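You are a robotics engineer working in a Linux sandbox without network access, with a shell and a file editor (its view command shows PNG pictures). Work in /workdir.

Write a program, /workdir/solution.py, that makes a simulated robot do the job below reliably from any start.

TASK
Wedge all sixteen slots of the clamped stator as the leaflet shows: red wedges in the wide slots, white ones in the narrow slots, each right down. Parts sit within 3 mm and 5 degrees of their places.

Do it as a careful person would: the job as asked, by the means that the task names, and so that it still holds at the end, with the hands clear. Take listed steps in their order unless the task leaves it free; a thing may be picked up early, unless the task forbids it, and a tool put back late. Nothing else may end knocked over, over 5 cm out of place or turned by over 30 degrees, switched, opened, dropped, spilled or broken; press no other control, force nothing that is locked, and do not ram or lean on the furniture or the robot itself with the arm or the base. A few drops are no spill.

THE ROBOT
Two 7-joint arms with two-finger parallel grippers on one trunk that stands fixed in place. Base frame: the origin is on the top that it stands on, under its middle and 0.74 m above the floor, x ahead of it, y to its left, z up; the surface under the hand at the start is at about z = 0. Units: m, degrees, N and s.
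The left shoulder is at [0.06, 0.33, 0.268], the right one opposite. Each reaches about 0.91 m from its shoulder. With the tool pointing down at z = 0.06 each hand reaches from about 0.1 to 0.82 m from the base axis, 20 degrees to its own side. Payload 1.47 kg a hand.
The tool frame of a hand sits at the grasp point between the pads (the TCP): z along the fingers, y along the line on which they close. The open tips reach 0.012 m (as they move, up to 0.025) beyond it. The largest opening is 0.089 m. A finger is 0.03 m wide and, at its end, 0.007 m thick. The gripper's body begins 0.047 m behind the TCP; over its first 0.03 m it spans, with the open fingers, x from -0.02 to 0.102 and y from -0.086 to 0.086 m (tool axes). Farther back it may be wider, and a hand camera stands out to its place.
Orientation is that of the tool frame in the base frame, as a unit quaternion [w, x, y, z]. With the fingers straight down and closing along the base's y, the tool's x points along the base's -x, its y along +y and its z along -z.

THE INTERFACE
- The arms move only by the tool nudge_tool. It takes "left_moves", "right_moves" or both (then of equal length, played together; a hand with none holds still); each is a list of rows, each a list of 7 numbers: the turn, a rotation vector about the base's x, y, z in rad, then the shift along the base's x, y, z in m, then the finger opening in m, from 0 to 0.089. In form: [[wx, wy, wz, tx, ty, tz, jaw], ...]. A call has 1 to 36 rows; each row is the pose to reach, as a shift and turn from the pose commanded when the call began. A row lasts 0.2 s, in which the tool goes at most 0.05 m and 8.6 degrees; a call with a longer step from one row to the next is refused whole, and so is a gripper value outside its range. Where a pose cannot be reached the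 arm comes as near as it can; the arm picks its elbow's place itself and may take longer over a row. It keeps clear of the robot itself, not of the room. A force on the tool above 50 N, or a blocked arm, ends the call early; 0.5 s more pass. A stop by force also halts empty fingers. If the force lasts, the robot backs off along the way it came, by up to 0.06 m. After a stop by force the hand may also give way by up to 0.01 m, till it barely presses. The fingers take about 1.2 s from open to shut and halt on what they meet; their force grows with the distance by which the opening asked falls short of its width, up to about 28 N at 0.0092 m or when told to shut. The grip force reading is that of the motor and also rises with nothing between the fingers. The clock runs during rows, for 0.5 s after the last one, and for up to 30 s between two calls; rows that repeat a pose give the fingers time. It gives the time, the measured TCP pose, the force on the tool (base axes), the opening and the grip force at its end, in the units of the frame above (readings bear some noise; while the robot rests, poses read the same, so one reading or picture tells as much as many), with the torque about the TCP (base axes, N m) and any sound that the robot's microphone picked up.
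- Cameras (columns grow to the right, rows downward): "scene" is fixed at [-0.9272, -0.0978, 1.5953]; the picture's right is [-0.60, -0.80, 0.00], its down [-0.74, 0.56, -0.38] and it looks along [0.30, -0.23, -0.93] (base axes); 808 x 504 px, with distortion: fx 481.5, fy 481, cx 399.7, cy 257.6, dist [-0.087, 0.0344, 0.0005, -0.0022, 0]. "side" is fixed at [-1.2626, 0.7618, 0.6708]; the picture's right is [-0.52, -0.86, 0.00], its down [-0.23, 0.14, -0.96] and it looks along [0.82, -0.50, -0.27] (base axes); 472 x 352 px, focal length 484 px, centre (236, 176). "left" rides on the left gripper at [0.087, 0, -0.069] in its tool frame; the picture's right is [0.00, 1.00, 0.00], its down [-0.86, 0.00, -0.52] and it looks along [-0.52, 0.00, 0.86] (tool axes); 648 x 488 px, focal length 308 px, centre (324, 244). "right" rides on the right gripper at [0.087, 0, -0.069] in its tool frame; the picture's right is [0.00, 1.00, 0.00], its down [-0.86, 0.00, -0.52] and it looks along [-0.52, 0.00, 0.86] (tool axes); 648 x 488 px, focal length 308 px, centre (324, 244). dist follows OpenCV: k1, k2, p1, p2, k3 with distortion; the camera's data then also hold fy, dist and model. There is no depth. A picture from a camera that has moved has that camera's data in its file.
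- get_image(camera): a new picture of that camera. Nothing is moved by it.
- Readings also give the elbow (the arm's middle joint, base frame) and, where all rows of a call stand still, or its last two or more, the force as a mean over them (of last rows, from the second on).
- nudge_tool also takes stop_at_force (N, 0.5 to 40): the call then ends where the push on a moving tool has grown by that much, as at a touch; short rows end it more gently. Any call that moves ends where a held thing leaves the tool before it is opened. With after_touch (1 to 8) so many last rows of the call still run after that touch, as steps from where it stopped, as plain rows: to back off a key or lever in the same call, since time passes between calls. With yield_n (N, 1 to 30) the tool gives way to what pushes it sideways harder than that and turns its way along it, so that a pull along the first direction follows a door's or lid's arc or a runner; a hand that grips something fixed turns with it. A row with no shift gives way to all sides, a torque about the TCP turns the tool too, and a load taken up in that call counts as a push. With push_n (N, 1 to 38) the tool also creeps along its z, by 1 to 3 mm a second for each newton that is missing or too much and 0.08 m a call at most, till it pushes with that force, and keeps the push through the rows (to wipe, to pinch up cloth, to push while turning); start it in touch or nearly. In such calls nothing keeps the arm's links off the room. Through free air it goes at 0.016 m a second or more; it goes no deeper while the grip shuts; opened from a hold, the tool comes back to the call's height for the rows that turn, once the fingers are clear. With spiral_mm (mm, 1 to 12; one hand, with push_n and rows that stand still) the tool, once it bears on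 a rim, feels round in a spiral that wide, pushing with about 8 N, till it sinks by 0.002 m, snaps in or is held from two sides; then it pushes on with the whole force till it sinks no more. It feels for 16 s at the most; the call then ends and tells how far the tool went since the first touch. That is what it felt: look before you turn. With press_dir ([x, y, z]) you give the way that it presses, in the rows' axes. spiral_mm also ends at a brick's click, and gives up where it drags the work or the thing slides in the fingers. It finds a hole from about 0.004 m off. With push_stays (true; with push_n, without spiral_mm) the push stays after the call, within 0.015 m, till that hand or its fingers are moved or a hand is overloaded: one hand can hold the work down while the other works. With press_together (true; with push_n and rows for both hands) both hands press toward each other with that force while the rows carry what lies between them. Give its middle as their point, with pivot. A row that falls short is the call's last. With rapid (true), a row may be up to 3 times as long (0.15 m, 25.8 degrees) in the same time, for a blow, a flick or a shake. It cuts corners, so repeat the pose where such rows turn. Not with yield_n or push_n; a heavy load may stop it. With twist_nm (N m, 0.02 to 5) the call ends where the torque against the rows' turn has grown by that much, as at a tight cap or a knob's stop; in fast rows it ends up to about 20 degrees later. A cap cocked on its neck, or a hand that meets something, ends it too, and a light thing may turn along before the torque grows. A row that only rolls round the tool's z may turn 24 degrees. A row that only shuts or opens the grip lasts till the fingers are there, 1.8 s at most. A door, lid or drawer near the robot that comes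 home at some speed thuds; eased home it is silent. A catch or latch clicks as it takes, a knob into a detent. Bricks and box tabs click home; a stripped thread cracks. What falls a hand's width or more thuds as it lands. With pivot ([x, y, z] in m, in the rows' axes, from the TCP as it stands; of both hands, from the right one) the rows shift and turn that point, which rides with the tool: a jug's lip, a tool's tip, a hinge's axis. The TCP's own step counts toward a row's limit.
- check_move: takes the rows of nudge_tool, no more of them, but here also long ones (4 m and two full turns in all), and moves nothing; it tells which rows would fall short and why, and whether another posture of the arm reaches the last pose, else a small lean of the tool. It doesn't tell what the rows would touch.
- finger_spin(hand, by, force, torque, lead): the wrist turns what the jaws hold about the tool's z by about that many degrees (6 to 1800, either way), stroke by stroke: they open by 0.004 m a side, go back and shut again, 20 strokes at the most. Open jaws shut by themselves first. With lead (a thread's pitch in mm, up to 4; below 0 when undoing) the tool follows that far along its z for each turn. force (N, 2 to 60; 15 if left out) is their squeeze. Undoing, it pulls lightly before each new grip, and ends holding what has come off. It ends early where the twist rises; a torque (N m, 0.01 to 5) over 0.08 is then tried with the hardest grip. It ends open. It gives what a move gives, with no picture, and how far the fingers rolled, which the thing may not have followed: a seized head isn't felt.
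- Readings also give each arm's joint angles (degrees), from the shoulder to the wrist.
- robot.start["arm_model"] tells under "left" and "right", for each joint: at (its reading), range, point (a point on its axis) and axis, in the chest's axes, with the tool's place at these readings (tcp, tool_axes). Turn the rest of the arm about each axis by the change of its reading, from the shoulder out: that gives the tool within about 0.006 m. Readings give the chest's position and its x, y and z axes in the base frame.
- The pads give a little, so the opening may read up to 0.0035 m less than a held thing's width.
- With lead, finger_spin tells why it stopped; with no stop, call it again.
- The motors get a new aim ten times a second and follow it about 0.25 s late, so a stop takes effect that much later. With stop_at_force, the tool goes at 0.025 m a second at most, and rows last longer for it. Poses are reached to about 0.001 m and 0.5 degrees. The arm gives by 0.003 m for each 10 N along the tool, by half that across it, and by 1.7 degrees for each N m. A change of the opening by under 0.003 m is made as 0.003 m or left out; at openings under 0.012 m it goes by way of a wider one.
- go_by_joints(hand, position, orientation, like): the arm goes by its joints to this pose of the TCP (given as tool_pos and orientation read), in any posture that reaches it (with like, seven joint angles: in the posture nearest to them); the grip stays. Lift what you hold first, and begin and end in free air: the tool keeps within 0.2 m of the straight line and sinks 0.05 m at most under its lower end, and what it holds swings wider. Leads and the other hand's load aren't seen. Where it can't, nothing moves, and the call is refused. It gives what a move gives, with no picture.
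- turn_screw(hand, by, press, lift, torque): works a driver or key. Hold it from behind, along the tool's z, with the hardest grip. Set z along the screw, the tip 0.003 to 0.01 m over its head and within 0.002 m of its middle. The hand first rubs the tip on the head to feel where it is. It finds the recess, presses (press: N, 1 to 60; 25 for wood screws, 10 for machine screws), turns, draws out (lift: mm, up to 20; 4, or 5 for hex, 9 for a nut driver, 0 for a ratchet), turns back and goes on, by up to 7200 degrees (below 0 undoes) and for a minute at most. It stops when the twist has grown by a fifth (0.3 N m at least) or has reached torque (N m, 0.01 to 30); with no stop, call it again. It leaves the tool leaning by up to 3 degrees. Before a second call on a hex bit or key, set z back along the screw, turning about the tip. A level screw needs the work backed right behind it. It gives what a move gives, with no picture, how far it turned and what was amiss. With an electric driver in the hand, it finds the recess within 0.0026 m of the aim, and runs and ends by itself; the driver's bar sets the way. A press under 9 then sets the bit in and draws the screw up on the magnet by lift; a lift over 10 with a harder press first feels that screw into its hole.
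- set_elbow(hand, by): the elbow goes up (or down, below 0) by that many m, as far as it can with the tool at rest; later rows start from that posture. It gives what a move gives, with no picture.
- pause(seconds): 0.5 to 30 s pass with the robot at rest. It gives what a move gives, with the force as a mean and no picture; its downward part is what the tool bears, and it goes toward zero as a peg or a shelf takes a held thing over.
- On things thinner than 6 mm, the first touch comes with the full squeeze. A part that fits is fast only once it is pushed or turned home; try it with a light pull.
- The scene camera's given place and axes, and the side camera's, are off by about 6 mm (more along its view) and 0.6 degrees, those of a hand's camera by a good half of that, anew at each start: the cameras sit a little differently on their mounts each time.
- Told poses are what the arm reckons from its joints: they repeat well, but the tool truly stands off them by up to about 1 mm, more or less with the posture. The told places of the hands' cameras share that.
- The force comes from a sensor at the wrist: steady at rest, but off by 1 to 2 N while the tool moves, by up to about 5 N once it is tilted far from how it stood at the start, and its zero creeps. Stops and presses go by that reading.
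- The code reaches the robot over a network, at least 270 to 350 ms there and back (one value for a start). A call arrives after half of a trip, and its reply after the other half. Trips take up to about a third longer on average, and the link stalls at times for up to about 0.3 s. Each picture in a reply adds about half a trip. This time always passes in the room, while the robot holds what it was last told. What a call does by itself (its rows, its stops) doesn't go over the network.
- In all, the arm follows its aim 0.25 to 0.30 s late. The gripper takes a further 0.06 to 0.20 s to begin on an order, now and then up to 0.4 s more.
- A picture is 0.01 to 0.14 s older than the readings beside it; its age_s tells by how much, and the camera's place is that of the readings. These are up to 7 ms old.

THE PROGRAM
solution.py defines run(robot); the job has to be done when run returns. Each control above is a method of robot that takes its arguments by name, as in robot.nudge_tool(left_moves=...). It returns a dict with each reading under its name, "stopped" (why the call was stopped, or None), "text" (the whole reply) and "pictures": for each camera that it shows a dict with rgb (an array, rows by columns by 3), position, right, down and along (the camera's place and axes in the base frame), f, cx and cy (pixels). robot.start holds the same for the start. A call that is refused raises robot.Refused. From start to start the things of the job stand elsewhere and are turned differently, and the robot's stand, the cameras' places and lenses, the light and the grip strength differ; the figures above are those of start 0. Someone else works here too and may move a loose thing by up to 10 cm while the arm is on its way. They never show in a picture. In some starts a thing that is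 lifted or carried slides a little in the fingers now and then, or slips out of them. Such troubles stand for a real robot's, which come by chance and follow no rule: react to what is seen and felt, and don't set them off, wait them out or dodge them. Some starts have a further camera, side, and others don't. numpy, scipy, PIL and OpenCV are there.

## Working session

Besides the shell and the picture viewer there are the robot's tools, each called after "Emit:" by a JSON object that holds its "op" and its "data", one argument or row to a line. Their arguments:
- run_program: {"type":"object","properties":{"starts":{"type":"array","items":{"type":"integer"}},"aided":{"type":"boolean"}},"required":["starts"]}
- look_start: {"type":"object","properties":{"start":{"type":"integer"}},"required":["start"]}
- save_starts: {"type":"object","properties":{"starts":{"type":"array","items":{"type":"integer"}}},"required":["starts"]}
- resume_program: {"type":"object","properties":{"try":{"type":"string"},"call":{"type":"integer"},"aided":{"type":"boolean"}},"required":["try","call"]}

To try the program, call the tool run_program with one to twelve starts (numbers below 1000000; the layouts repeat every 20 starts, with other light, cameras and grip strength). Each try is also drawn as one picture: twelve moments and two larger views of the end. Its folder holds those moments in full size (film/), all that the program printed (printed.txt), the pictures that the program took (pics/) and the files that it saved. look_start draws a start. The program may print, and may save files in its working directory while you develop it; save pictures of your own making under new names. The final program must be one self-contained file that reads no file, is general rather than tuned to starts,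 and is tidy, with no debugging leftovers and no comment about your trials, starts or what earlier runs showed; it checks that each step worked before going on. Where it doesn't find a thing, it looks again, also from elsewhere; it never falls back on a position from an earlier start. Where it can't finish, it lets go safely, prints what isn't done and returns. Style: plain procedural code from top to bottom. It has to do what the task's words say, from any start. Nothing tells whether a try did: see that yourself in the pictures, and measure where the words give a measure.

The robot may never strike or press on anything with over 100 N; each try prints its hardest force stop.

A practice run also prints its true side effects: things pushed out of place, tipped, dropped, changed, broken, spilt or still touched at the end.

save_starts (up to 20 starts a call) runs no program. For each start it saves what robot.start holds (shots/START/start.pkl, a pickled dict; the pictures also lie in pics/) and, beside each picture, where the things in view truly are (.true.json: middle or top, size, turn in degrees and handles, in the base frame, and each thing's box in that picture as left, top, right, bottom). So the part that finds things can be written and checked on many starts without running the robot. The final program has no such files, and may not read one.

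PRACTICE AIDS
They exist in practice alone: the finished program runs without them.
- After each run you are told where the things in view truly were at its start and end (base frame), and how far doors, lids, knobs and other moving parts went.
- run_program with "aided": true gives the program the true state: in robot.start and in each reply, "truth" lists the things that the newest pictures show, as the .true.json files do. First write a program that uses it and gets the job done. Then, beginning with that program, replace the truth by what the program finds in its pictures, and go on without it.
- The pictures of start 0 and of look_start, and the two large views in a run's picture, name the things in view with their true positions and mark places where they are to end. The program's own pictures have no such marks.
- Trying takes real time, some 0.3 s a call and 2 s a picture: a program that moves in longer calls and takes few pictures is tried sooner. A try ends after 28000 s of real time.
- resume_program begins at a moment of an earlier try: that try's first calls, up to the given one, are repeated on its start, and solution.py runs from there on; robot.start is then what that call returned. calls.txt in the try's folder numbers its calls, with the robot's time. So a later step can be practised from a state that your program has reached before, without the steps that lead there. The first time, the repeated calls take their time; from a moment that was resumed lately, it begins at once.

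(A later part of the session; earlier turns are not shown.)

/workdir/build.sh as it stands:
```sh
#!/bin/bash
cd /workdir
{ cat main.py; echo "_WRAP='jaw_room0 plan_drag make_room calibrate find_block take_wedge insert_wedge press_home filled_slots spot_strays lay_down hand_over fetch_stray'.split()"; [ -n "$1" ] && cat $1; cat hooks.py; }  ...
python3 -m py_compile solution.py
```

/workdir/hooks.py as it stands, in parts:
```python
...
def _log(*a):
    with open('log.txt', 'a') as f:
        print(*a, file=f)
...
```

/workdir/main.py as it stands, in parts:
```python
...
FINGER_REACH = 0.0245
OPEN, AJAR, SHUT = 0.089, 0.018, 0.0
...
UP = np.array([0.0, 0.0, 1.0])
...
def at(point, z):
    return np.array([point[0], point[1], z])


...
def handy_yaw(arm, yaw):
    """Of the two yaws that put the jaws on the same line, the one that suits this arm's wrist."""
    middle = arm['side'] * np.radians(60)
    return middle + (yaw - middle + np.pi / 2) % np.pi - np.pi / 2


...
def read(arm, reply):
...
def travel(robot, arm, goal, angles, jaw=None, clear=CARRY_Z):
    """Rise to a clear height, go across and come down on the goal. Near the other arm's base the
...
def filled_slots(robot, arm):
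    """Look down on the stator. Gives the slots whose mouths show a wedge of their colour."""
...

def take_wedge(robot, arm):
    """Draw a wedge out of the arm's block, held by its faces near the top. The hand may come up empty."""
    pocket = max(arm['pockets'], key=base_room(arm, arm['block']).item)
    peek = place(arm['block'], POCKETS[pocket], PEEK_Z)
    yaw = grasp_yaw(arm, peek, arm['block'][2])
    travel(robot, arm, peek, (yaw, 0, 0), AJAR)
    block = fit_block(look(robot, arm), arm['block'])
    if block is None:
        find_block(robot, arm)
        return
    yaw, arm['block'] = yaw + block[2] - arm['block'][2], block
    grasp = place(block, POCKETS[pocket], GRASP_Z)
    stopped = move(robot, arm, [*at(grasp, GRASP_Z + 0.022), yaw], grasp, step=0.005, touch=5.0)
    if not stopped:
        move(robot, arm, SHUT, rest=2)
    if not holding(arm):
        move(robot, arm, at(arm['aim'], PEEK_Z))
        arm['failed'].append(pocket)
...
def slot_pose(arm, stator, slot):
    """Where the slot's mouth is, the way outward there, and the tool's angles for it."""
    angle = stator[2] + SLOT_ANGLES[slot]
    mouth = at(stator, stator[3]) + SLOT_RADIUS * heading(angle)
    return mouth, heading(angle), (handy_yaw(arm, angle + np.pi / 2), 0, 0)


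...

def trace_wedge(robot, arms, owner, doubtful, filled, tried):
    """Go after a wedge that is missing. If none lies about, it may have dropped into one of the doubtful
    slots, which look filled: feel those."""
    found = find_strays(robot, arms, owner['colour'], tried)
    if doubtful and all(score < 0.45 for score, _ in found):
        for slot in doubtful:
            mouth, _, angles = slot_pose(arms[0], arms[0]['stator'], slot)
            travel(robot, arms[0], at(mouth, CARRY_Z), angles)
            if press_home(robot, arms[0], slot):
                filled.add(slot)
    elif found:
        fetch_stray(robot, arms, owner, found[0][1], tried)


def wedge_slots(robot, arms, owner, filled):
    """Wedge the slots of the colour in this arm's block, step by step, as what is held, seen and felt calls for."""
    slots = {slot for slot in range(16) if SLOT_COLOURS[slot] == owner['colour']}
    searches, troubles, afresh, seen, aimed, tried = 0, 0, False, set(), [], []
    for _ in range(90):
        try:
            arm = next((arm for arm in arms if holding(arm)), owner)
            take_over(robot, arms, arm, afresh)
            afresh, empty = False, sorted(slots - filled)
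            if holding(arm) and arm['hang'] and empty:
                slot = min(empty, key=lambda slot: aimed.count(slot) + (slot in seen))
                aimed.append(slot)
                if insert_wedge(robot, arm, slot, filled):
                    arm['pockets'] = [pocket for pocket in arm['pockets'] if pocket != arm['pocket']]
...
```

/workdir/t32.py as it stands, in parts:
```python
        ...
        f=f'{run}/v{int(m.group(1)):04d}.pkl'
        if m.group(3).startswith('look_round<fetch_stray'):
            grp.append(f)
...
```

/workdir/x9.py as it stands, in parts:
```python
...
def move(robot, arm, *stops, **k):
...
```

```bash
cd /workdir; grep -E "truth|spot|plan|pick_up<|drag<|make_room|fetch_stray ->|calibrated" runs/030_start107/log.txt | grep -v look_round | uniq | sed -E 's/head pan, tilt: \[[^]]*\]//; s/<fetch_stray//; s/stopped in row [0-9]+ \([a-z]+ hand\): the force on the tool changed by as much as was asked.*/TOUCH/' | cut -c1-230
```

```text
      truth [('narr', [0.319, 0.003, 0.028], -59.0, 90)]
      calibrated [326.3323   9.9156   0.0438  69.9679] [ 0.6561 -1.1196  2.434   0.2577  0.0914  0.152 ]
      truth [('narr', [0.319, 0.003, 0.028], -59.0, 90)]
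       spot []
      truth [('narr', [0.319, 0.003, 0.028], -59.0, 90)]
       spot [(0.55, [0.322, 0.004, 0.027, -0.868, -0.496, 0.0])]
      truth [('narr', [0.319, 0.003, 0.028], -59.0, 90)]
       spot [(0.67, [0.321, 0.003, 0.027, 0.863, 0.505, 0.0])]
      truth [('narr', [0.319, 0.003, 0.028], -59.0, 90)]
       spot [(0.54, [0.322, 0.004, 0.027, 0.86, 0.511, 0.0]), (0.53, [0.323, 0.004, 0.027, -0.862, -0.507, 0.0])]
       plan [0.3223 0.0038 0.5364] 0.012 0.021 offset [-0. -0.]
50 640.4 nudge l travel<pick_up<pick_up [0.3224, 0.0041, 0.16] F [0.4, 0.1, 0.3] w 0.0122 [39, -4, 12, 133, 1, 50, -99]  
51 646.0 nudge l pick_up<pick_up [0.3219, 0.0039, 0.0523] F [-0.7, 1.9, 0.4] w 0.0119 [38, 8, 12, 139, -3, 31, -95] TOUCH
52 648.1 nudge l pick_up<pick_up [0.3221, 0.0036, 0.0528] F [0.2, -0.1, 1.1] w 0.0051 [38, 8, 12, 139, -3, 31, -95]  
53 649.5 nudge l pick_up<pick_up [0.3216, 0.0039, 0.0614] F [-0.1, 0.5, -0.6] w 0.0 [38, 7, 12, 139, -2, 33, -96] stopped in row 3 (left hand): the held thing left the tool; the commanded pose is now the measured one 
54 651.2 nudge l pick_up<pick_up [0.3218, 0.0037, 0.0616] F [0.5, 0.2, -0.3] w 0.0119 [38, 7, 12, 139, -2, 33, -96]  
55 653.7 nudge l pick_up<pick_up [0.3215, 0.0046, 0.1601] F [0.2, 0.4, 0.0] w 0.0119 [37, -4, 13, 134, 1, 50, -99]  
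       fetch_stray -> None
      truth [('narr', [0.321, 0.001, 0.028], -59.0, 90)]
       spot []
      truth [('narr', [0.321, 0.001, 0.028], -59.0, 90)]
       spot [(0.57, [0.324, 0.002, 0.027, -0.863, -0.506, 0.0])]
      truth [('narr', [0.321, 0.001, 0.028], -59.0, 90)]
       spot [(0.71, [0.322, 0.001, 0.027, -0.863, -0.505, 0.0])]
      truth [('narr', [0.321, 0.001, 0.028], -59.0, 90)]
       spot [(0.55, [0.323, 0.002, 0.027, -0.865, -0.502, 0.0])]
       plan [0.3306 0.0062 0.5261] 0.012 0.021 offset [-0.009 -0.   ]
88 746.8 nudge l travel<pick_up<pick_up [0.3305, 0.0062, 0.1597] F [0.1, 0.4, -0.1] w 0.0119 [42, -4, 8, 133, 0, 50, -99]  
89 752.4 nudge l pick_up<pick_up [0.3309, 0.006, 0.0517] F [0.5, 0.4, 0.3] w 0.0119 [46, 9, 3, 138, -1, 32, -98] TOUCH
90 754.3 nudge l pick_up<pick_up [0.3309, 0.006, 0.0516] F [0.4, 0.3, -0.1] w 0.0061 [46, 9, 3, 138, -1, 31, -98]  
91 755.8 nudge l pick_up<pick_up [0.3311, 0.0064, 0.0539] F [0.6, 0.6, 0.4] w 0.0061 [46, 9, 4, 138, -1, 32, -98] TOUCH
92 757.3 nudge l pick_up<pick_up [0.3312, 0.006, 0.0527] F [0.4, 0.5, -0.2] w 0.0119 [45, 9, 4, 138, -1, 32, -98]  
93 760.0 nudge l pick_up<pick_up [0.3307, 0.0061, 0.1598] F [0.3, 0.1, 0.0] w 0.0119 [45, -3, 5, 133, 0, 50, -99]  
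       fetch_stray -> None
      truth [('narr', [0.321, 0.001, 0.028], -59.0, 90)]
       spot []
      truth [('narr', [0.321, 0.001, 0.028], -59.0, 90)]
       spot [(0.58, [0.324, 0.002, 0.027, 0.863, 0.505, 0.0])]
      truth [('narr', [0.321, 0.001, 0.028], -59.0, 90)]
       spot [(0.72, [0.324, 0.001, 0.027, -0.863, -0.505, 0.0])]
      truth [('narr', [0.321, 0.001, 0.028], -59.0, 90)]
       spot [(0.7, [0.325, 0.001, 0.027, -0.861, -0.509, 0.0]), (0.7, [0.325, 0.001, 0.027, -0.861, -0.509, 0.0]), (0.37, [0.26, 0.009, 0.019, -0.002, -1.0, 0.0]), (0.37, [0.26, 0.011, 0.019, 0.009, 1.0, 0.0])]
      truth [('narr', [0.321, 0.001, 0.028], -59.0, 90)]
       spot []
      truth [('narr', [0.321, 0.001, 0.028], -59.0, 90)]
       spot [(0.53, [0.324, 0.002, 0.027, -0.87, -0.492, 0.0])]
       plan_drag -> (array([0.3245, 0.002 , 0.    ]), np.float64(0.027399999999999997), array([0.005 , 0.0087, 0.    ]))
142 902.8 nudge l travel<drag<make_room [0.3238, 0.0018, 0.1603] F [0.2, 0.4, 0.4] w 0.0 [41, -4, 9, 133, 0, 50, -129]  
143 908.5 nudge l drag<make_room [0.3246, 0.0021, 0.0537] F [0.4, 0.8, 0.9] w 0.0 [46, 9, 4, 139, -1, 32, -127] TOUCH
144 909.9 nudge l drag<make_room [0.3247, 0.0019, 0.0536] F [-0.1, 0.8, 2.7] w 0.0 [46, 9, 4, 138, -1, 32, -127]  
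145 911.9 nudge l drag<make_room [0.3305, 0.0122, 0.0536] F [-0.8, -0.3, 3.0] w 0.0 [45, 8, 3, 139, -1, 31, -129]  
146 913.7 nudge l drag<make_room [0.3302, 0.0124, 0.16] F [0.3, 0.4, 0.0] w 0.0 [44, -5, 4, 134, 0, 50, -130]  
       make_room -> True
       fetch_stray -> None
      truth [('narr', [0.327, 0.008, 0.028], -59.0, 90)]
       spot []
      truth [('narr', [0.327, 0.008, 0.028], -59.0, 90)]
       spot [(0.7, [0.328, 0.007, 0.027, -0.859, -0.512, 0.0])]
      truth [('narr', [0.327, 0.008, 0.028], -59.0, 90)]
       spot [(0.73, [0.33, 0.008, 0.027, -0.861, -0.508, 0.0])]
       plan [0.3295 0.0084 0.5328] 0.012 0.021 offset [0. 0.]
171 984.2 nudge l travel<pick_up<pick_up [0.3296, 0.0087, 0.1602] F [0.1, 0.3, 0.2] w 0.0116 [47, -4, 2, 133, 0, 50, -99]  
172 989.8 nudge l pick_up<pick_up [0.3296, 0.0079, 0.0517] F [0.0, 0.5, 0.9] w 0.0116 [46, 9, 3, 139, -1, 31, -98] TOUCH
173 991.7 nudge l pick_up<pick_up [0.3295, 0.0079, 0.0516] F [0.1, 0.5, 0.1] w 0.0061 [46, 9, 3, 139, -1, 31, -98]  
174 994.0 nudge l pick_up<pick_up [0.3295, 0.0082, 0.0715] F [-0.1, 0.3, 0.0] w 0.0061 [46, 6, 3, 138, 0, 35, -98]  
175 996.3 nudge l pick_up<pick_up [0.3298, 0.0079, 0.1604] F [0.0, 0.5, -0.1] w 0.0061 [45, -4, 4, 133, 0, 50, -99]  
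       fetch_stray -> None
```

```bash
cd /workdir; cat > x12.py <<'E'
def _errs(robot, arm):
    truth = robot.get_image(camera=arm['name']).get('truth') or []
    c = np.round(np.array(arm['stator'][:2]) / 0.005) * 0.005; out = {}
    for t in truth:
        if t['name'].endswith('wedge') and t['centre'][2] > 0.045 and t['centre'][2] < 0.1:
            d = np.array(t['centre'][:2]) - c; k = round((np.degrees(np.arctan2(d[1], d[0])) - 11.25) / 22.5)
            s = round((11.25 + 22.5 * k - np.degrees(arm['stator'][2]) - 11.25) / 22.5) % 16
            out[s] = ((t['yaw'] - (11.25 + 22.5 * k + 90) + 90) % 180 - 90, t['centre'][2], t['tilt'])
    return out
def square_up(robot, arm, slot):
    mouth, out, _ = slot_pose(arm, arm['stator'], slot)
    before = at(mouth - 0.021 * out, mouth[2] + 0.004 + FINGER_REACH)
    travel(robot, arm, before, (handy_yaw(arm, np.arctan2(out[1], out[0])), 0, 0), SHUT, 0.12)
    r = move(robot, arm, before + 0.008 * out, step=0.001, touch=3.0)
    _log('SQ', slot, round(1000 * (arm['pos'] - mouth) @ out, 1), round(arm['force'] @ out, 1), r is not None)
    move(robot, arm, before)
_ws = wedge_slots
def wedge_slots(robot, arms, owner, filled):
    _ws(robot, arms, owner, filled)
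    if owner['colour'] == 'white':
        arm = arms[0]
        a = _errs(robot, arm)
        for slot in sorted(filled):
            square_up(robot, arm, slot)
        filled_slots(robot, arm)
        b = _errs(robot, arm)
        _log('TW', [(k, a[k][0], b[k][0]) for k in sorted(a) if k in b and k % 4 in (1, 2)])
        _log('TR', [(k, a[k][0], b[k][0]) for k in sorted(a) if k in b and k % 4 in (0, 3)])
        _log('TZ', sorted({v[1:] for v in b.values()}))
E
./build.sh x12.py
```

```text
(no output)
```

Emit:
{"op": "run_program", "data": {
  "starts": [34,101,102,106],
  "aided": true
}}

```text
start 34: the program ran to its end; ended at 774 s after 286 calls; force stops 0; side effects: none; picture: runs/031_start34/film.png
truly, at the start (base frame, m): wide wedge middle [0.163, 0.264, 0.026], turned -103.0 degrees; wide wedge middle [0.154, 0.227, 0.026], turned -103.0 degrees; narrow wedge middle [0.186, -0.187, 0.026], turned -94.0 degrees; narrow wedge middle [0.183, -0.225, 0.026], turned -94.0 degrees; wide wedge middle [0.198, 0.256, 0.026], turned -103.0 degrees; wide wedge middle [0.189, 0.219, 0.026], turned -103.0 degrees; narrow wedge middle [0.221, -0.189, 0.026], turned -94.0 degrees; narrow wedge middle [0.219, -0.227, 0.026], turned -94.0 degrees; wide wedge middle [0.233, 0.248, 0.026], turned -103.0 degrees; wide wedge middle [0.225, 0.211, 0.026], turned -103.0 degrees; narrow wedge middle [0.257, -0.192, 0.026], turned -94.0 degrees; narrow wedge middle [0.255, -0.23, 0.026], turned -94.0 degrees; wide wedge middle [0.268, 0.24, 0.026], turned -103.0 degrees; wide wedge middle [0.26, 0.203, 0.026], turned -103.0 degrees; narrow wedge middle [0.293, -0.195, 0.026], turned -94.0 degrees; narrow wedge middle [0.291, -0.232, 0.026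], turned -94.0 degrees
truly, at the end (base frame, m): wide wedge middle [0.262, 0.003, 0.052], turned -101.0 degrees; wide wedge middle [0.233, -0.027, 0.052], turned 11.0 degrees; narrow wedge middle [0.204, -0.021, 0.052], turned -34.0 degrees; narrow wedge middle [0.256, -0.011, 0.052], turned 56.0 degrees; wide wedge middle [0.218, -0.026, 0.052], turned -11.0 degrees; wide wedge middle [0.188, 0.003, 0.052], turned -79.0 degrees; narrow wedge middle [0.194, -0.011, 0.052], turned -56.0 degrees; narrow wedge middle [0.246, -0.021, 0.052], turned -146.0 degrees; wide wedge middle [0.189, 0.017, 0.052], turned -101.0 degrees; wide wedge middle [0.218, 0.047, 0.052], turned 11.0 degrees; narrow wedge middle [0.204, 0.041, 0.052], turned -146.0 degrees; narrow wedge middle [0.194, 0.031, 0.052], turned -124.0 degrees; wide wedge middle [0.232, 0.047, 0.052], turned -11.0 degrees; wide wedge middle [0.262, 0.017, 0.052], turned -79.0 degrees; narrow wedge middle [0.256, 0.031, 0.052], turned -56.0 degrees; narrow wedge middle [0.246, 0.041, 0.052], turned -34.0 degrees
All eight red wedges are in and down.
All eight white wedges are in and down.

start 101: the program ran to its end; ended at 932 s after 340 calls; force stops 0; side effects: none; picture: runs/031_start101/film.png
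truly, at the start (base frame, m): wide wedge middle [0.257, 0.187, 0.026], turned -109.0 degrees; wide wedge middle [0.245, 0.151, 0.026], turned -109.0 degrees; wide wedge middle [0.291, 0.176, 0.026], turned -109.0 degrees; wide wedge middle [0.279, 0.14, 0.026], turned -109.0 degrees; narrow wedge middle [0.214, -0.206, 0.026], turned -127.0 degrees; narrow wedge middle [0.191, -0.237, 0.026], turned -127.0 degrees; wide wedge middle [0.325, 0.164, 0.026], turned -109.0 degrees; wide wedge middle [0.313, 0.128, 0.026], turned -109.0 degrees; narrow wedge middle [0.22, -0.258, 0.026], turned -127.0 degrees; wide wedge middle [0.359, 0.153, 0.026], turned -109.0 degrees; wide wedge middle [0.347, 0.117, 0.026], turned -109.0 degrees; narrow wedge middle [0.272, -0.249, 0.026], turned -127.0 degrees; narrow wedge middle [0.249, -0.28, 0.026], turned -127.0 degrees; wide wedge block middle [0.302, 0.152, 0.009], turned -109.0 degrees; stator leaflet middle [0.462, -0.157, 0.133], turned -89.0 degrees; spinner nut middle [0.252, 0.272, 0.012], turned -90.0 degrees
truly, at the end (base frame, m): wide wedge middle [0.312, -0.047, 0.052], turned -101.0 degrees; wide wedge middle [0.282, -0.077, 0.052], turned 11.0 degrees; narrow wedge middle [0.244, -0.061, 0.052], turned 124.0 degrees; narrow wedge middle [0.306, -0.061, 0.052], turned 56.0 degrees; wide wedge middle [0.268, -0.077, 0.052], turned -11.0 degrees; wide wedge middle [0.238, -0.047, 0.052], turned -79.0 degrees; narrow wedge middle [0.254, -0.009, 0.052], turned 34.0 degrees; narrow wedge middle [0.296, -0.071, 0.052], turned 34.0 degrees; wide wedge middle [0.238, -0.033, 0.052], turned -101.0 degrees; wide wedge middle [0.268, -0.004, 0.052], turned 11.0 degrees; narrow wedge middle [0.296, -0.009, 0.052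], turned -34.0 degrees; narrow wedge middle [0.254, -0.071, 0.052], turned 146.0 degrees; wide wedge middle [0.282, -0.003, 0.052], turned -11.0 degrees; wide wedge middle [0.312, -0.032, 0.052], turned -79.0 degrees; narrow wedge middle [0.306, -0.019, 0.052], turned -56.0 degrees; narrow wedge middle [0.244, -0.019, 0.052], turned -124.0 degrees
All eight red wedges are in and down.
All eight white wedges are in and down.

start 102: the program ran to its end; ended at 729 s after 282 calls; force stops 0; side effects: none; picture: runs/031_start102/film.png
truly, at the start (base frame, m): wide wedge middle [0.169, 0.203, 0.026], turned -117.0 degrees; wide wedge middle [0.152, 0.169, 0.026], turned -117.0 degrees; wide wedge middle [0.201, 0.187, 0.026], turned -117.0 degrees; wide wedge middle [0.184, 0.153, 0.026], turned -117.0 degrees; wide wedge middle [0.234, 0.171, 0.026], turned -117.0 degrees; wide wedge middle [0.216, 0.137, 0.026], turned -117.0 degrees; wide wedge middle [0.266, 0.155, 0.026], turned -117.0 degrees; wide wedge middle [0.249, 0.121, 0.026], turned -117.0 degrees; narrow wedge middle [0.245, -0.201, 0.026], turned -83.0 degrees; narrow wedge middle [0.25, -0.239, 0.026], turned -83.0 degrees; stator leaflet middle [0.509, -0.143, 0.133], turned -88.0 degrees; wide wedge block middle [0.209, 0.162, 0.009], turned -117.0 degrees; spinner nut middle [0.252, 0.272, 0.012], turned -90.0 degrees; narrow wedge block middle [0.194, -0.227, 0.009], turned -83.0 degrees; small thumb nut middle [0.195, 0.287, 0.007], turned -90.0 degrees; fan impeller middle [0.352, 0.365, 0.011], turned -90.0 degrees
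truly, at the end (base frame, m): wide wedge middle [0.312, -0.047, 0.052], turned -101.0 degrees; wide wedge middle [0.282, -0.077, 0.052], turned 11.0 degrees; narrow wedge middle [0.296, -0.071, 0.052], turned -146.0 degrees; narrow wedge middle [0.306, -0.061, 0.052], turned -124.0 degrees; wide wedge middle [0.268, -0.077, 0.052], turned -11.0 degrees; wide wedge middle [0.238, -0.047, 0.052], turned -79.0 degrees; narrow wedge middle [0.244, -0.061, 0.052], turned -56.0 degrees; narrow wedge middle [0.254, -0.071, 0.052], turned -34.0 degrees; wide wedge middle [0.239, -0.033, 0.052], turned -101.0 degrees; wide wedge middle [0.268, -0.003, 0.052], turned 11.0 degrees; narrow wedge middle [0.254, -0.009, 0.052], turned -146.0 degrees; narrow wedge middle [0.244, -0.019, 0.052], turned -124.0 degrees; wide wedge middle [0.282, -0.003, 0.052], turned -11.0 degrees; wide wedge middle [0.312, -0.033, 0.052], turned -79.0 degrees; narrow wedge middle [0.306, -0.019, 0.052], turned -56.0 degrees; narrow wedge middle [0.296, -0.009, 0.052], turned -34.0 degrees
All eight red wedges are in and down.
All eight white wedges are in and down.

start 106: the program ran to its end; ended at 733 s after 284 calls; force stops 0; side effects: none; picture: runs/031_start106/film.png
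truly, at the start (base frame, m): wide wedge middle [0.261, 0.22, 0.026], turned -99.0 degrees; wide wedge middle [0.256, 0.183, 0.026], turned -99.0 degrees; wide wedge middle [0.297, 0.215, 0.026], turned -99.0 degrees; wide wedge middle [0.291, 0.177, 0.026], turned -99.0 degrees; wide wedge middle [0.332, 0.209, 0.026], turned -99.0 degrees; wide wedge middle [0.327, 0.172, 0.026], turned -99.0 degrees; narrow wedge middle [0.233, -0.11, 0.026], turned -99.0 degrees; narrow wedge middle [0.228, -0.147, 0.026], turned -99.0 degrees; wide wedge middle [0.368, 0.204, 0.026], turned -99.0 degrees; wide wedge middle [0.362, 0.167, 0.026], turned -99.0 degrees; narrow wedge middle [0.269, -0.115, 0.026], turned -99.0 degrees; narrow wedge middle [0.263, -0.153, 0.026], turned -99.0 degrees; stator leaflet middle [0.553, 0.013, 0.133], turned -82.0 degrees; narrow wedge block middle [0.213, -0.126, 0.009], turned -99.0 degrees; wide wedge block middle [0.312, 0.193, 0.009], turned -99.0 degrees; spinner nut middle [0.302, 0.322, 0.012], turned -90.0 degrees
truly, at the end (base frame, m): wide wedge middle [0.362, 0.003, 0.052], turned -101.0 degrees; wide wedge middle [0.333, -0.026, 0.052], turned 11.0 degrees; narrow wedge middle [0.294, -0.011, 0.052], turned -56.0 degrees; narrow wedge middle [0.356, -0.011, 0.052], turned -124.0 degrees; wide wedge middle [0.318, -0.027, 0.052], turned -11.0 degrees; wide wedge middle [0.289, 0.003, 0.052], turned -79.0 degrees; narrow wedge middle [0.294, 0.031, 0.052], turned -124.0 degrees; narrow wedge middle [0.346, -0.021, 0.052], turned -146.0 degrees; wide wedge middle [0.288, 0.017, 0.052], turned -101.0 degrees; wide wedge middle [0.317, 0.047, 0.052], turned 11.0 degrees; narrow wedge middle [0.346, 0.041, 0.052], turned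 -34.0 degrees; narrow wedge middle [0.304, -0.021, 0.052], turned -34.0 degrees; wide wedge middle [0.332, 0.047, 0.052], turned -11.0 degrees; wide wedge middle [0.362, 0.017, 0.052], turned -79.0 degrees; narrow wedge middle [0.356, 0.031, 0.052], turned -56.0 degrees; narrow wedge middle [0.304, 0.041, 0.052], turned -146.0 degrees
All eight red wedges are in and down.
All eight white wedges are in and down.
```

```bash
cd /workdir; for d in runs/031_*; do echo $d; grep -E "^(TW|TR|TZ)" $d/log.txt; grep -E "^SQ" $d/log.txt | cut -c4- | tr '\n' ';'; echo; grep -E "PRINT|left the tool" $d/log.txt | cut -c1-140; done; grep square_up runs/031_start34/log.txt | head -9 | cut -c1-200
```

```text
runs/031_start101
TW [(1, 0.25, 0.25), (2, 0.75, -0.25), (5, 0.25, 0.25), (6, -0.25, -0.25), (9, 0.25, 0.25), (10, -0.25, -0.25), (13, 1.25, 0.25), (14, -0.25, -0.25)]
TR [(0, 0.75, -0.25), (3, 0.25, 0.25), (4, -0.25, -0.25), (7, 0.25, 0.25), (8, -0.25, -0.25), (11, -0.75, 0.25), (12, -0.25, -0.25), (15, 0.25, 0.25)]
TZ [(0.052, 0), (0.052, 1)]
0 -16.3 -0.2 True;1 -16.5 -0.7 True;2 -16.1 -0.4 True;3 -15.8 -0.3 True;4 -15.3 -0.6 True;5 -15.2 -2.2 False;6 -15.0 -0.9 True;7 -15.1 -1.0 True;8 -15.2 -1.1 True;9 -15.4 -1.2 True;10 -15.8 -1.4 True;11 -16.3 -1.1 True;12 -16.2 -1.3 True;13 -16.7 -0.8 True;14 -16.5 -0.8 True;15 -16.5 -0.8 True;
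106 272.6 nudge r insert_wedge<wedge_slots [0.2676, -0.0765, 0.1119] F [0.4, 0.3, 0.0] w 0.0 [19, -19, 32, 154, 15, 43, -129] stopped in row
175 465.0 nudge r take_wedge<wedge_slots [0.255, 0.1893, 0.0925] F [0.3, 0.2, 0.0] w 0.0 [47, 27, 24, 106, -14, 49, 8] stopped in row 5 (rig
PRINT All eight red wedges are in and down.
PRINT All eight white wedges are in and down.
runs/031_start102
TW [(1, 0.25, 0.25), (2, -0.25, -0.25), (5, -0.75, 0.25), (6, -0.25, -0.25), (9, 0.25, 0.25), (10, 0.75, -0.25), (13, 0.25, 0.25), (14, -0.25, -0.25)]
TR [(0, 1.75, -0.25), (3, 0.25, 0.25), (4, 0.75, -0.25), (7, 0.25, 0.25), (8, 2.75, -0.25), (11, 0.25, 0.25), (12, 0.75, -0.25), (15, 1.25, 0.25)]
TZ [(0.052, 0), (0.052, 1)]
0 -16.4 -0.6 True;1 -16.0 -0.9 True;2 -16.0 -0.6 True;3 -15.9 -0.7 True;4 -15.6 -0.8 True;5 -15.3 -0.5 True;6 -15.4 -0.9 True;7 -15.3 -1.1 True;8 -15.4 -0.9 True;9 -15.4 -1.4 True;10 -15.7 -1.2 True;11 -15.8 -1.1 True;12 -16.1 -0.7 True;13 -16.4 -0.8 True;14 -16.3 -0.7 True;15 -16.5 -0.7 True;
PRINT All eight red wedges are in and down.
PRINT All eight white wedges are in and down.
runs/031_start106
TW [(1, -0.75, 0.25), (2, -2.25, -0.25), (5, 0.25, 0.25), (6, -0.25, -0.25), (9, 1.25, 0.25), (10, -2.25, -0.25), (13, 0.25, 0.25), (14, -0.25, -0.25)]
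TR [(0, 0.75, -0.25), (3, 0.25, 0.25), (4, -1.25, -0.25), (7, 0.25, 0.25), (8, -1.25, -0.25), (11, -0.75, 0.25), (12, -0.25, -0.25), (15, 0.25, 0.25)]
TZ [(0.052, 0), (0.052, 1)]
0 -15.3 -0.4 True;1 -15.6 -0.6 True;2 -15.8 -0.5 True;3 -15.9 -0.8 True;4 -15.7 -1.0 True;5 -16.0 -0.8 True;6 -15.9 -1.0 True;7 -15.9 -1.5 True;8 -16.2 -1.1 True;9 -16.1 -1.2 True;10 -16.0 -1.7 True;11 -15.9 -1.4 True;12 -15.9 -0.6 True;13 -15.8 -0.9 True;14 -15.8 -1.0 True;15 -15.7 -0.1 True;
PRINT All eight red wedges are in and down.
PRINT All eight white wedges are in and down.
runs/031_start34
TW [(1, -1.75, 0.25), (2, -0.25, -0.25), (5, -0.75, 0.25), (6, -0.25, -0.25), (9, 0.25, 0.25), (10, 0.75, -0.25), (13, -0.75, 0.25), (14, 0.75, -0.25)]
TR [(0, -0.25, -0.25), (3, 0.25, 0.25), (4, -0.25, -0.25), (7, 0.25, 0.25), (8, -2.25, -0.25), (11, 0.25, 0.25), (12, 0.75, -0.25), (15, 0.25, 0.25)]
TZ [(0.052, 0), (0.052, 1)]
0 -15.3 -1.2 True;1 -15.7 -1.1 True;2 -15.8 -1.2 True;3 -15.9 -1.0 True;4 -16.4 -0.7 True;5 -16.4 -0.6 True;6 -16.5 -0.7 True;7 -16.3 -0.7 True;8 -16.2 -0.7 True;9 -16.1 -0.6 True;10 -16.0 -0.8 True;11 -15.6 -0.6 True;12 -15.5 -0.6 True;13 -15.0 -1.3 True;14 -15.4 -0.6 True;15 -15.2 -1.3 True;
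PRINT All eight red wedges are in and down.
PRINT All eight white wedges are in and down.
232 642.1 nudge l travel<square_up<wedge_slots [0.2403, 0.0137, 0.0984] F [0.0, 0.0, 0.2] w 0.0 [43, -7, 16, 148, 3, 38, -111]  
233 645.0 nudge l square_up<wedge_slots [0.2462, 0.0142, 0.0984] F [-1.2, -0.3, 0.2] w 0.0 [43, -7, 16, 148, 3, 38, -112] stopped in row 10 (left hand): the force on the tool changed by as much as was
234 646.4 nudge l square_up<wedge_slots [0.2406, 0.0135, 0.0985] F [-0.2, -0.2, 0.5] w 0.0 [43, -7, 16, 148, 3, 38, -111]  
235 649.3 nudge l travel<square_up<wedge_slots [0.2373, 0.0193, 0.0984] F [-0.3, -0.1, 0.2] w 0.0 [41, -8, 19, 150, 5, 38, -90]  
236 652.2 nudge l square_up<wedge_slots [0.2426, 0.0221, 0.0982] F [-0.9, -0.6, 0.2] w 0.0 [40, -8, 18, 150, 4, 38, -91] stopped in row 9 (left hand): the force on the tool changed by as much as was a
237 653.6 nudge l square_up<wedge_slots [0.2383, 0.0193, 0.0993] F [0.0, 0.1, 0.3] w 0.0 [41, -9, 19, 149, 5, 38, -90]  
238 656.6 nudge l travel<square_up<wedge_slots [0.2337, 0.0238, 0.0988] F [-0.2, 0.0, 0.2] w 0.0 [38, -10, 22, 151, 6, 38, -67]  
239 659.3 nudge l square_up<wedge_slots [0.2367, 0.028, 0.0991] F [-0.9, -0.9, 0.1] w 0.0 [38, -10, 21, 151, 6, 38, -68] stopped in row 9 (left hand): the force on the tool changed by as much as was a
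240 660.6 nudge l square_up<wedge_slots [0.2334, 0.0239, 0.0979] F [-0.1, 0.0, 0.4] w 0.0 [38, -10, 22, 151, 6, 38, -67]  
```

```bash
cd /workdir; python3 - <<'E'
s = open('main.py').read()
s = s.replace('''def trace_wedge(robot, arms, owner, doubtful, filled, tried):''', '''def square_up(robot, arm, slot):
    """Nudge a wedge's top outward with the side of the shut fingers, so that it stands square in its slot."""
    mouth, out, _ = slot_pose(arm, arm['stator'], slot)
    before = mouth - 0.021 * out + (FINGER_REACH + 0.004) * UP
    travel(robot, arm, before, (handy_yaw(arm, np.arctan2(out[1], out[0])), 0, 0), SHUT, 0.12)
    move(robot, arm, before + 0.008 * out, step=0.001, touch=3.0)
    move(robot, arm, before)


def trace_wedge(robot, arms, owner, doubtful, filled, tried):''')
s = s.replace('''    searches, troubles, afresh, seen, aimed, tried = 0, 0, False, set(), [], []
    for _ in range(90):
''', '''    searches, troubles, afresh = 0, 0, False
    seen, squared, aimed, tried = set(), set(), [], []
    for _ in range(100):
''')
s = s.replace('''                take_wedge(robot, arm)
            else:
                seen = slots & filled_slots(robot, arm)
                filled -= slots - seen
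''', '''                take_wedge(robot, arm)
            elif not empty and slots != squared:
                slot = min(slots - squared)
                squared.add(slot)
                square_up(robot, arm, slot)
            else:
                seen = slots & filled_slots(robot, arm)
                filled -= slots - seen
                squared &= seen
''')
open('main.py', 'w').write(s)
E
diff main_v6.py main.py; cp main.py main_v7.py; cp main.py solution.py; python3 -m py_compile solution.py; python3 -m pyflakes solution.py 2>&1 | head; awk 'length>120' solution.py; md5sum solution.py
```

```text
999a1000,1008
> def square_up(robot, arm, slot):
>     """Nudge a wedge's top outward with the side of the shut fingers, so that it stands square in its slot."""
>     mouth, out, _ = slot_pose(arm, arm['stator'], slot)
>     before = mouth - 0.021 * out + (FINGER_REACH + 0.004) * UP
>     travel(robot, arm, before, (handy_yaw(arm, np.arctan2(out[1], out[0])), 0, 0), SHUT, 0.12)
>     move(robot, arm, before + 0.008 * out, step=0.001, touch=3.0)
>     move(robot, arm, before)
> 
> 
1017,1018c1026,1028
<     searches, troubles, afresh, seen, aimed, tried = 0, 0, False, set(), [], []
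<     for _ in range(90):
---
>     searches, troubles, afresh = 0, 0, False
>     seen, squared, aimed, tried = set(), set(), [], []
>     for _ in range(100):
1033a1044,1047
>             elif not empty and slots != squared:
>                 slot = min(slots - squared)
>                 squared.add(slot)
>                 square_up(robot, arm, slot)
1036a1051
>                 squared &= seen
python3.13: No module named pyflakes
5df8133d0b51e1401b5e3f5c97abde85  solution.py
```

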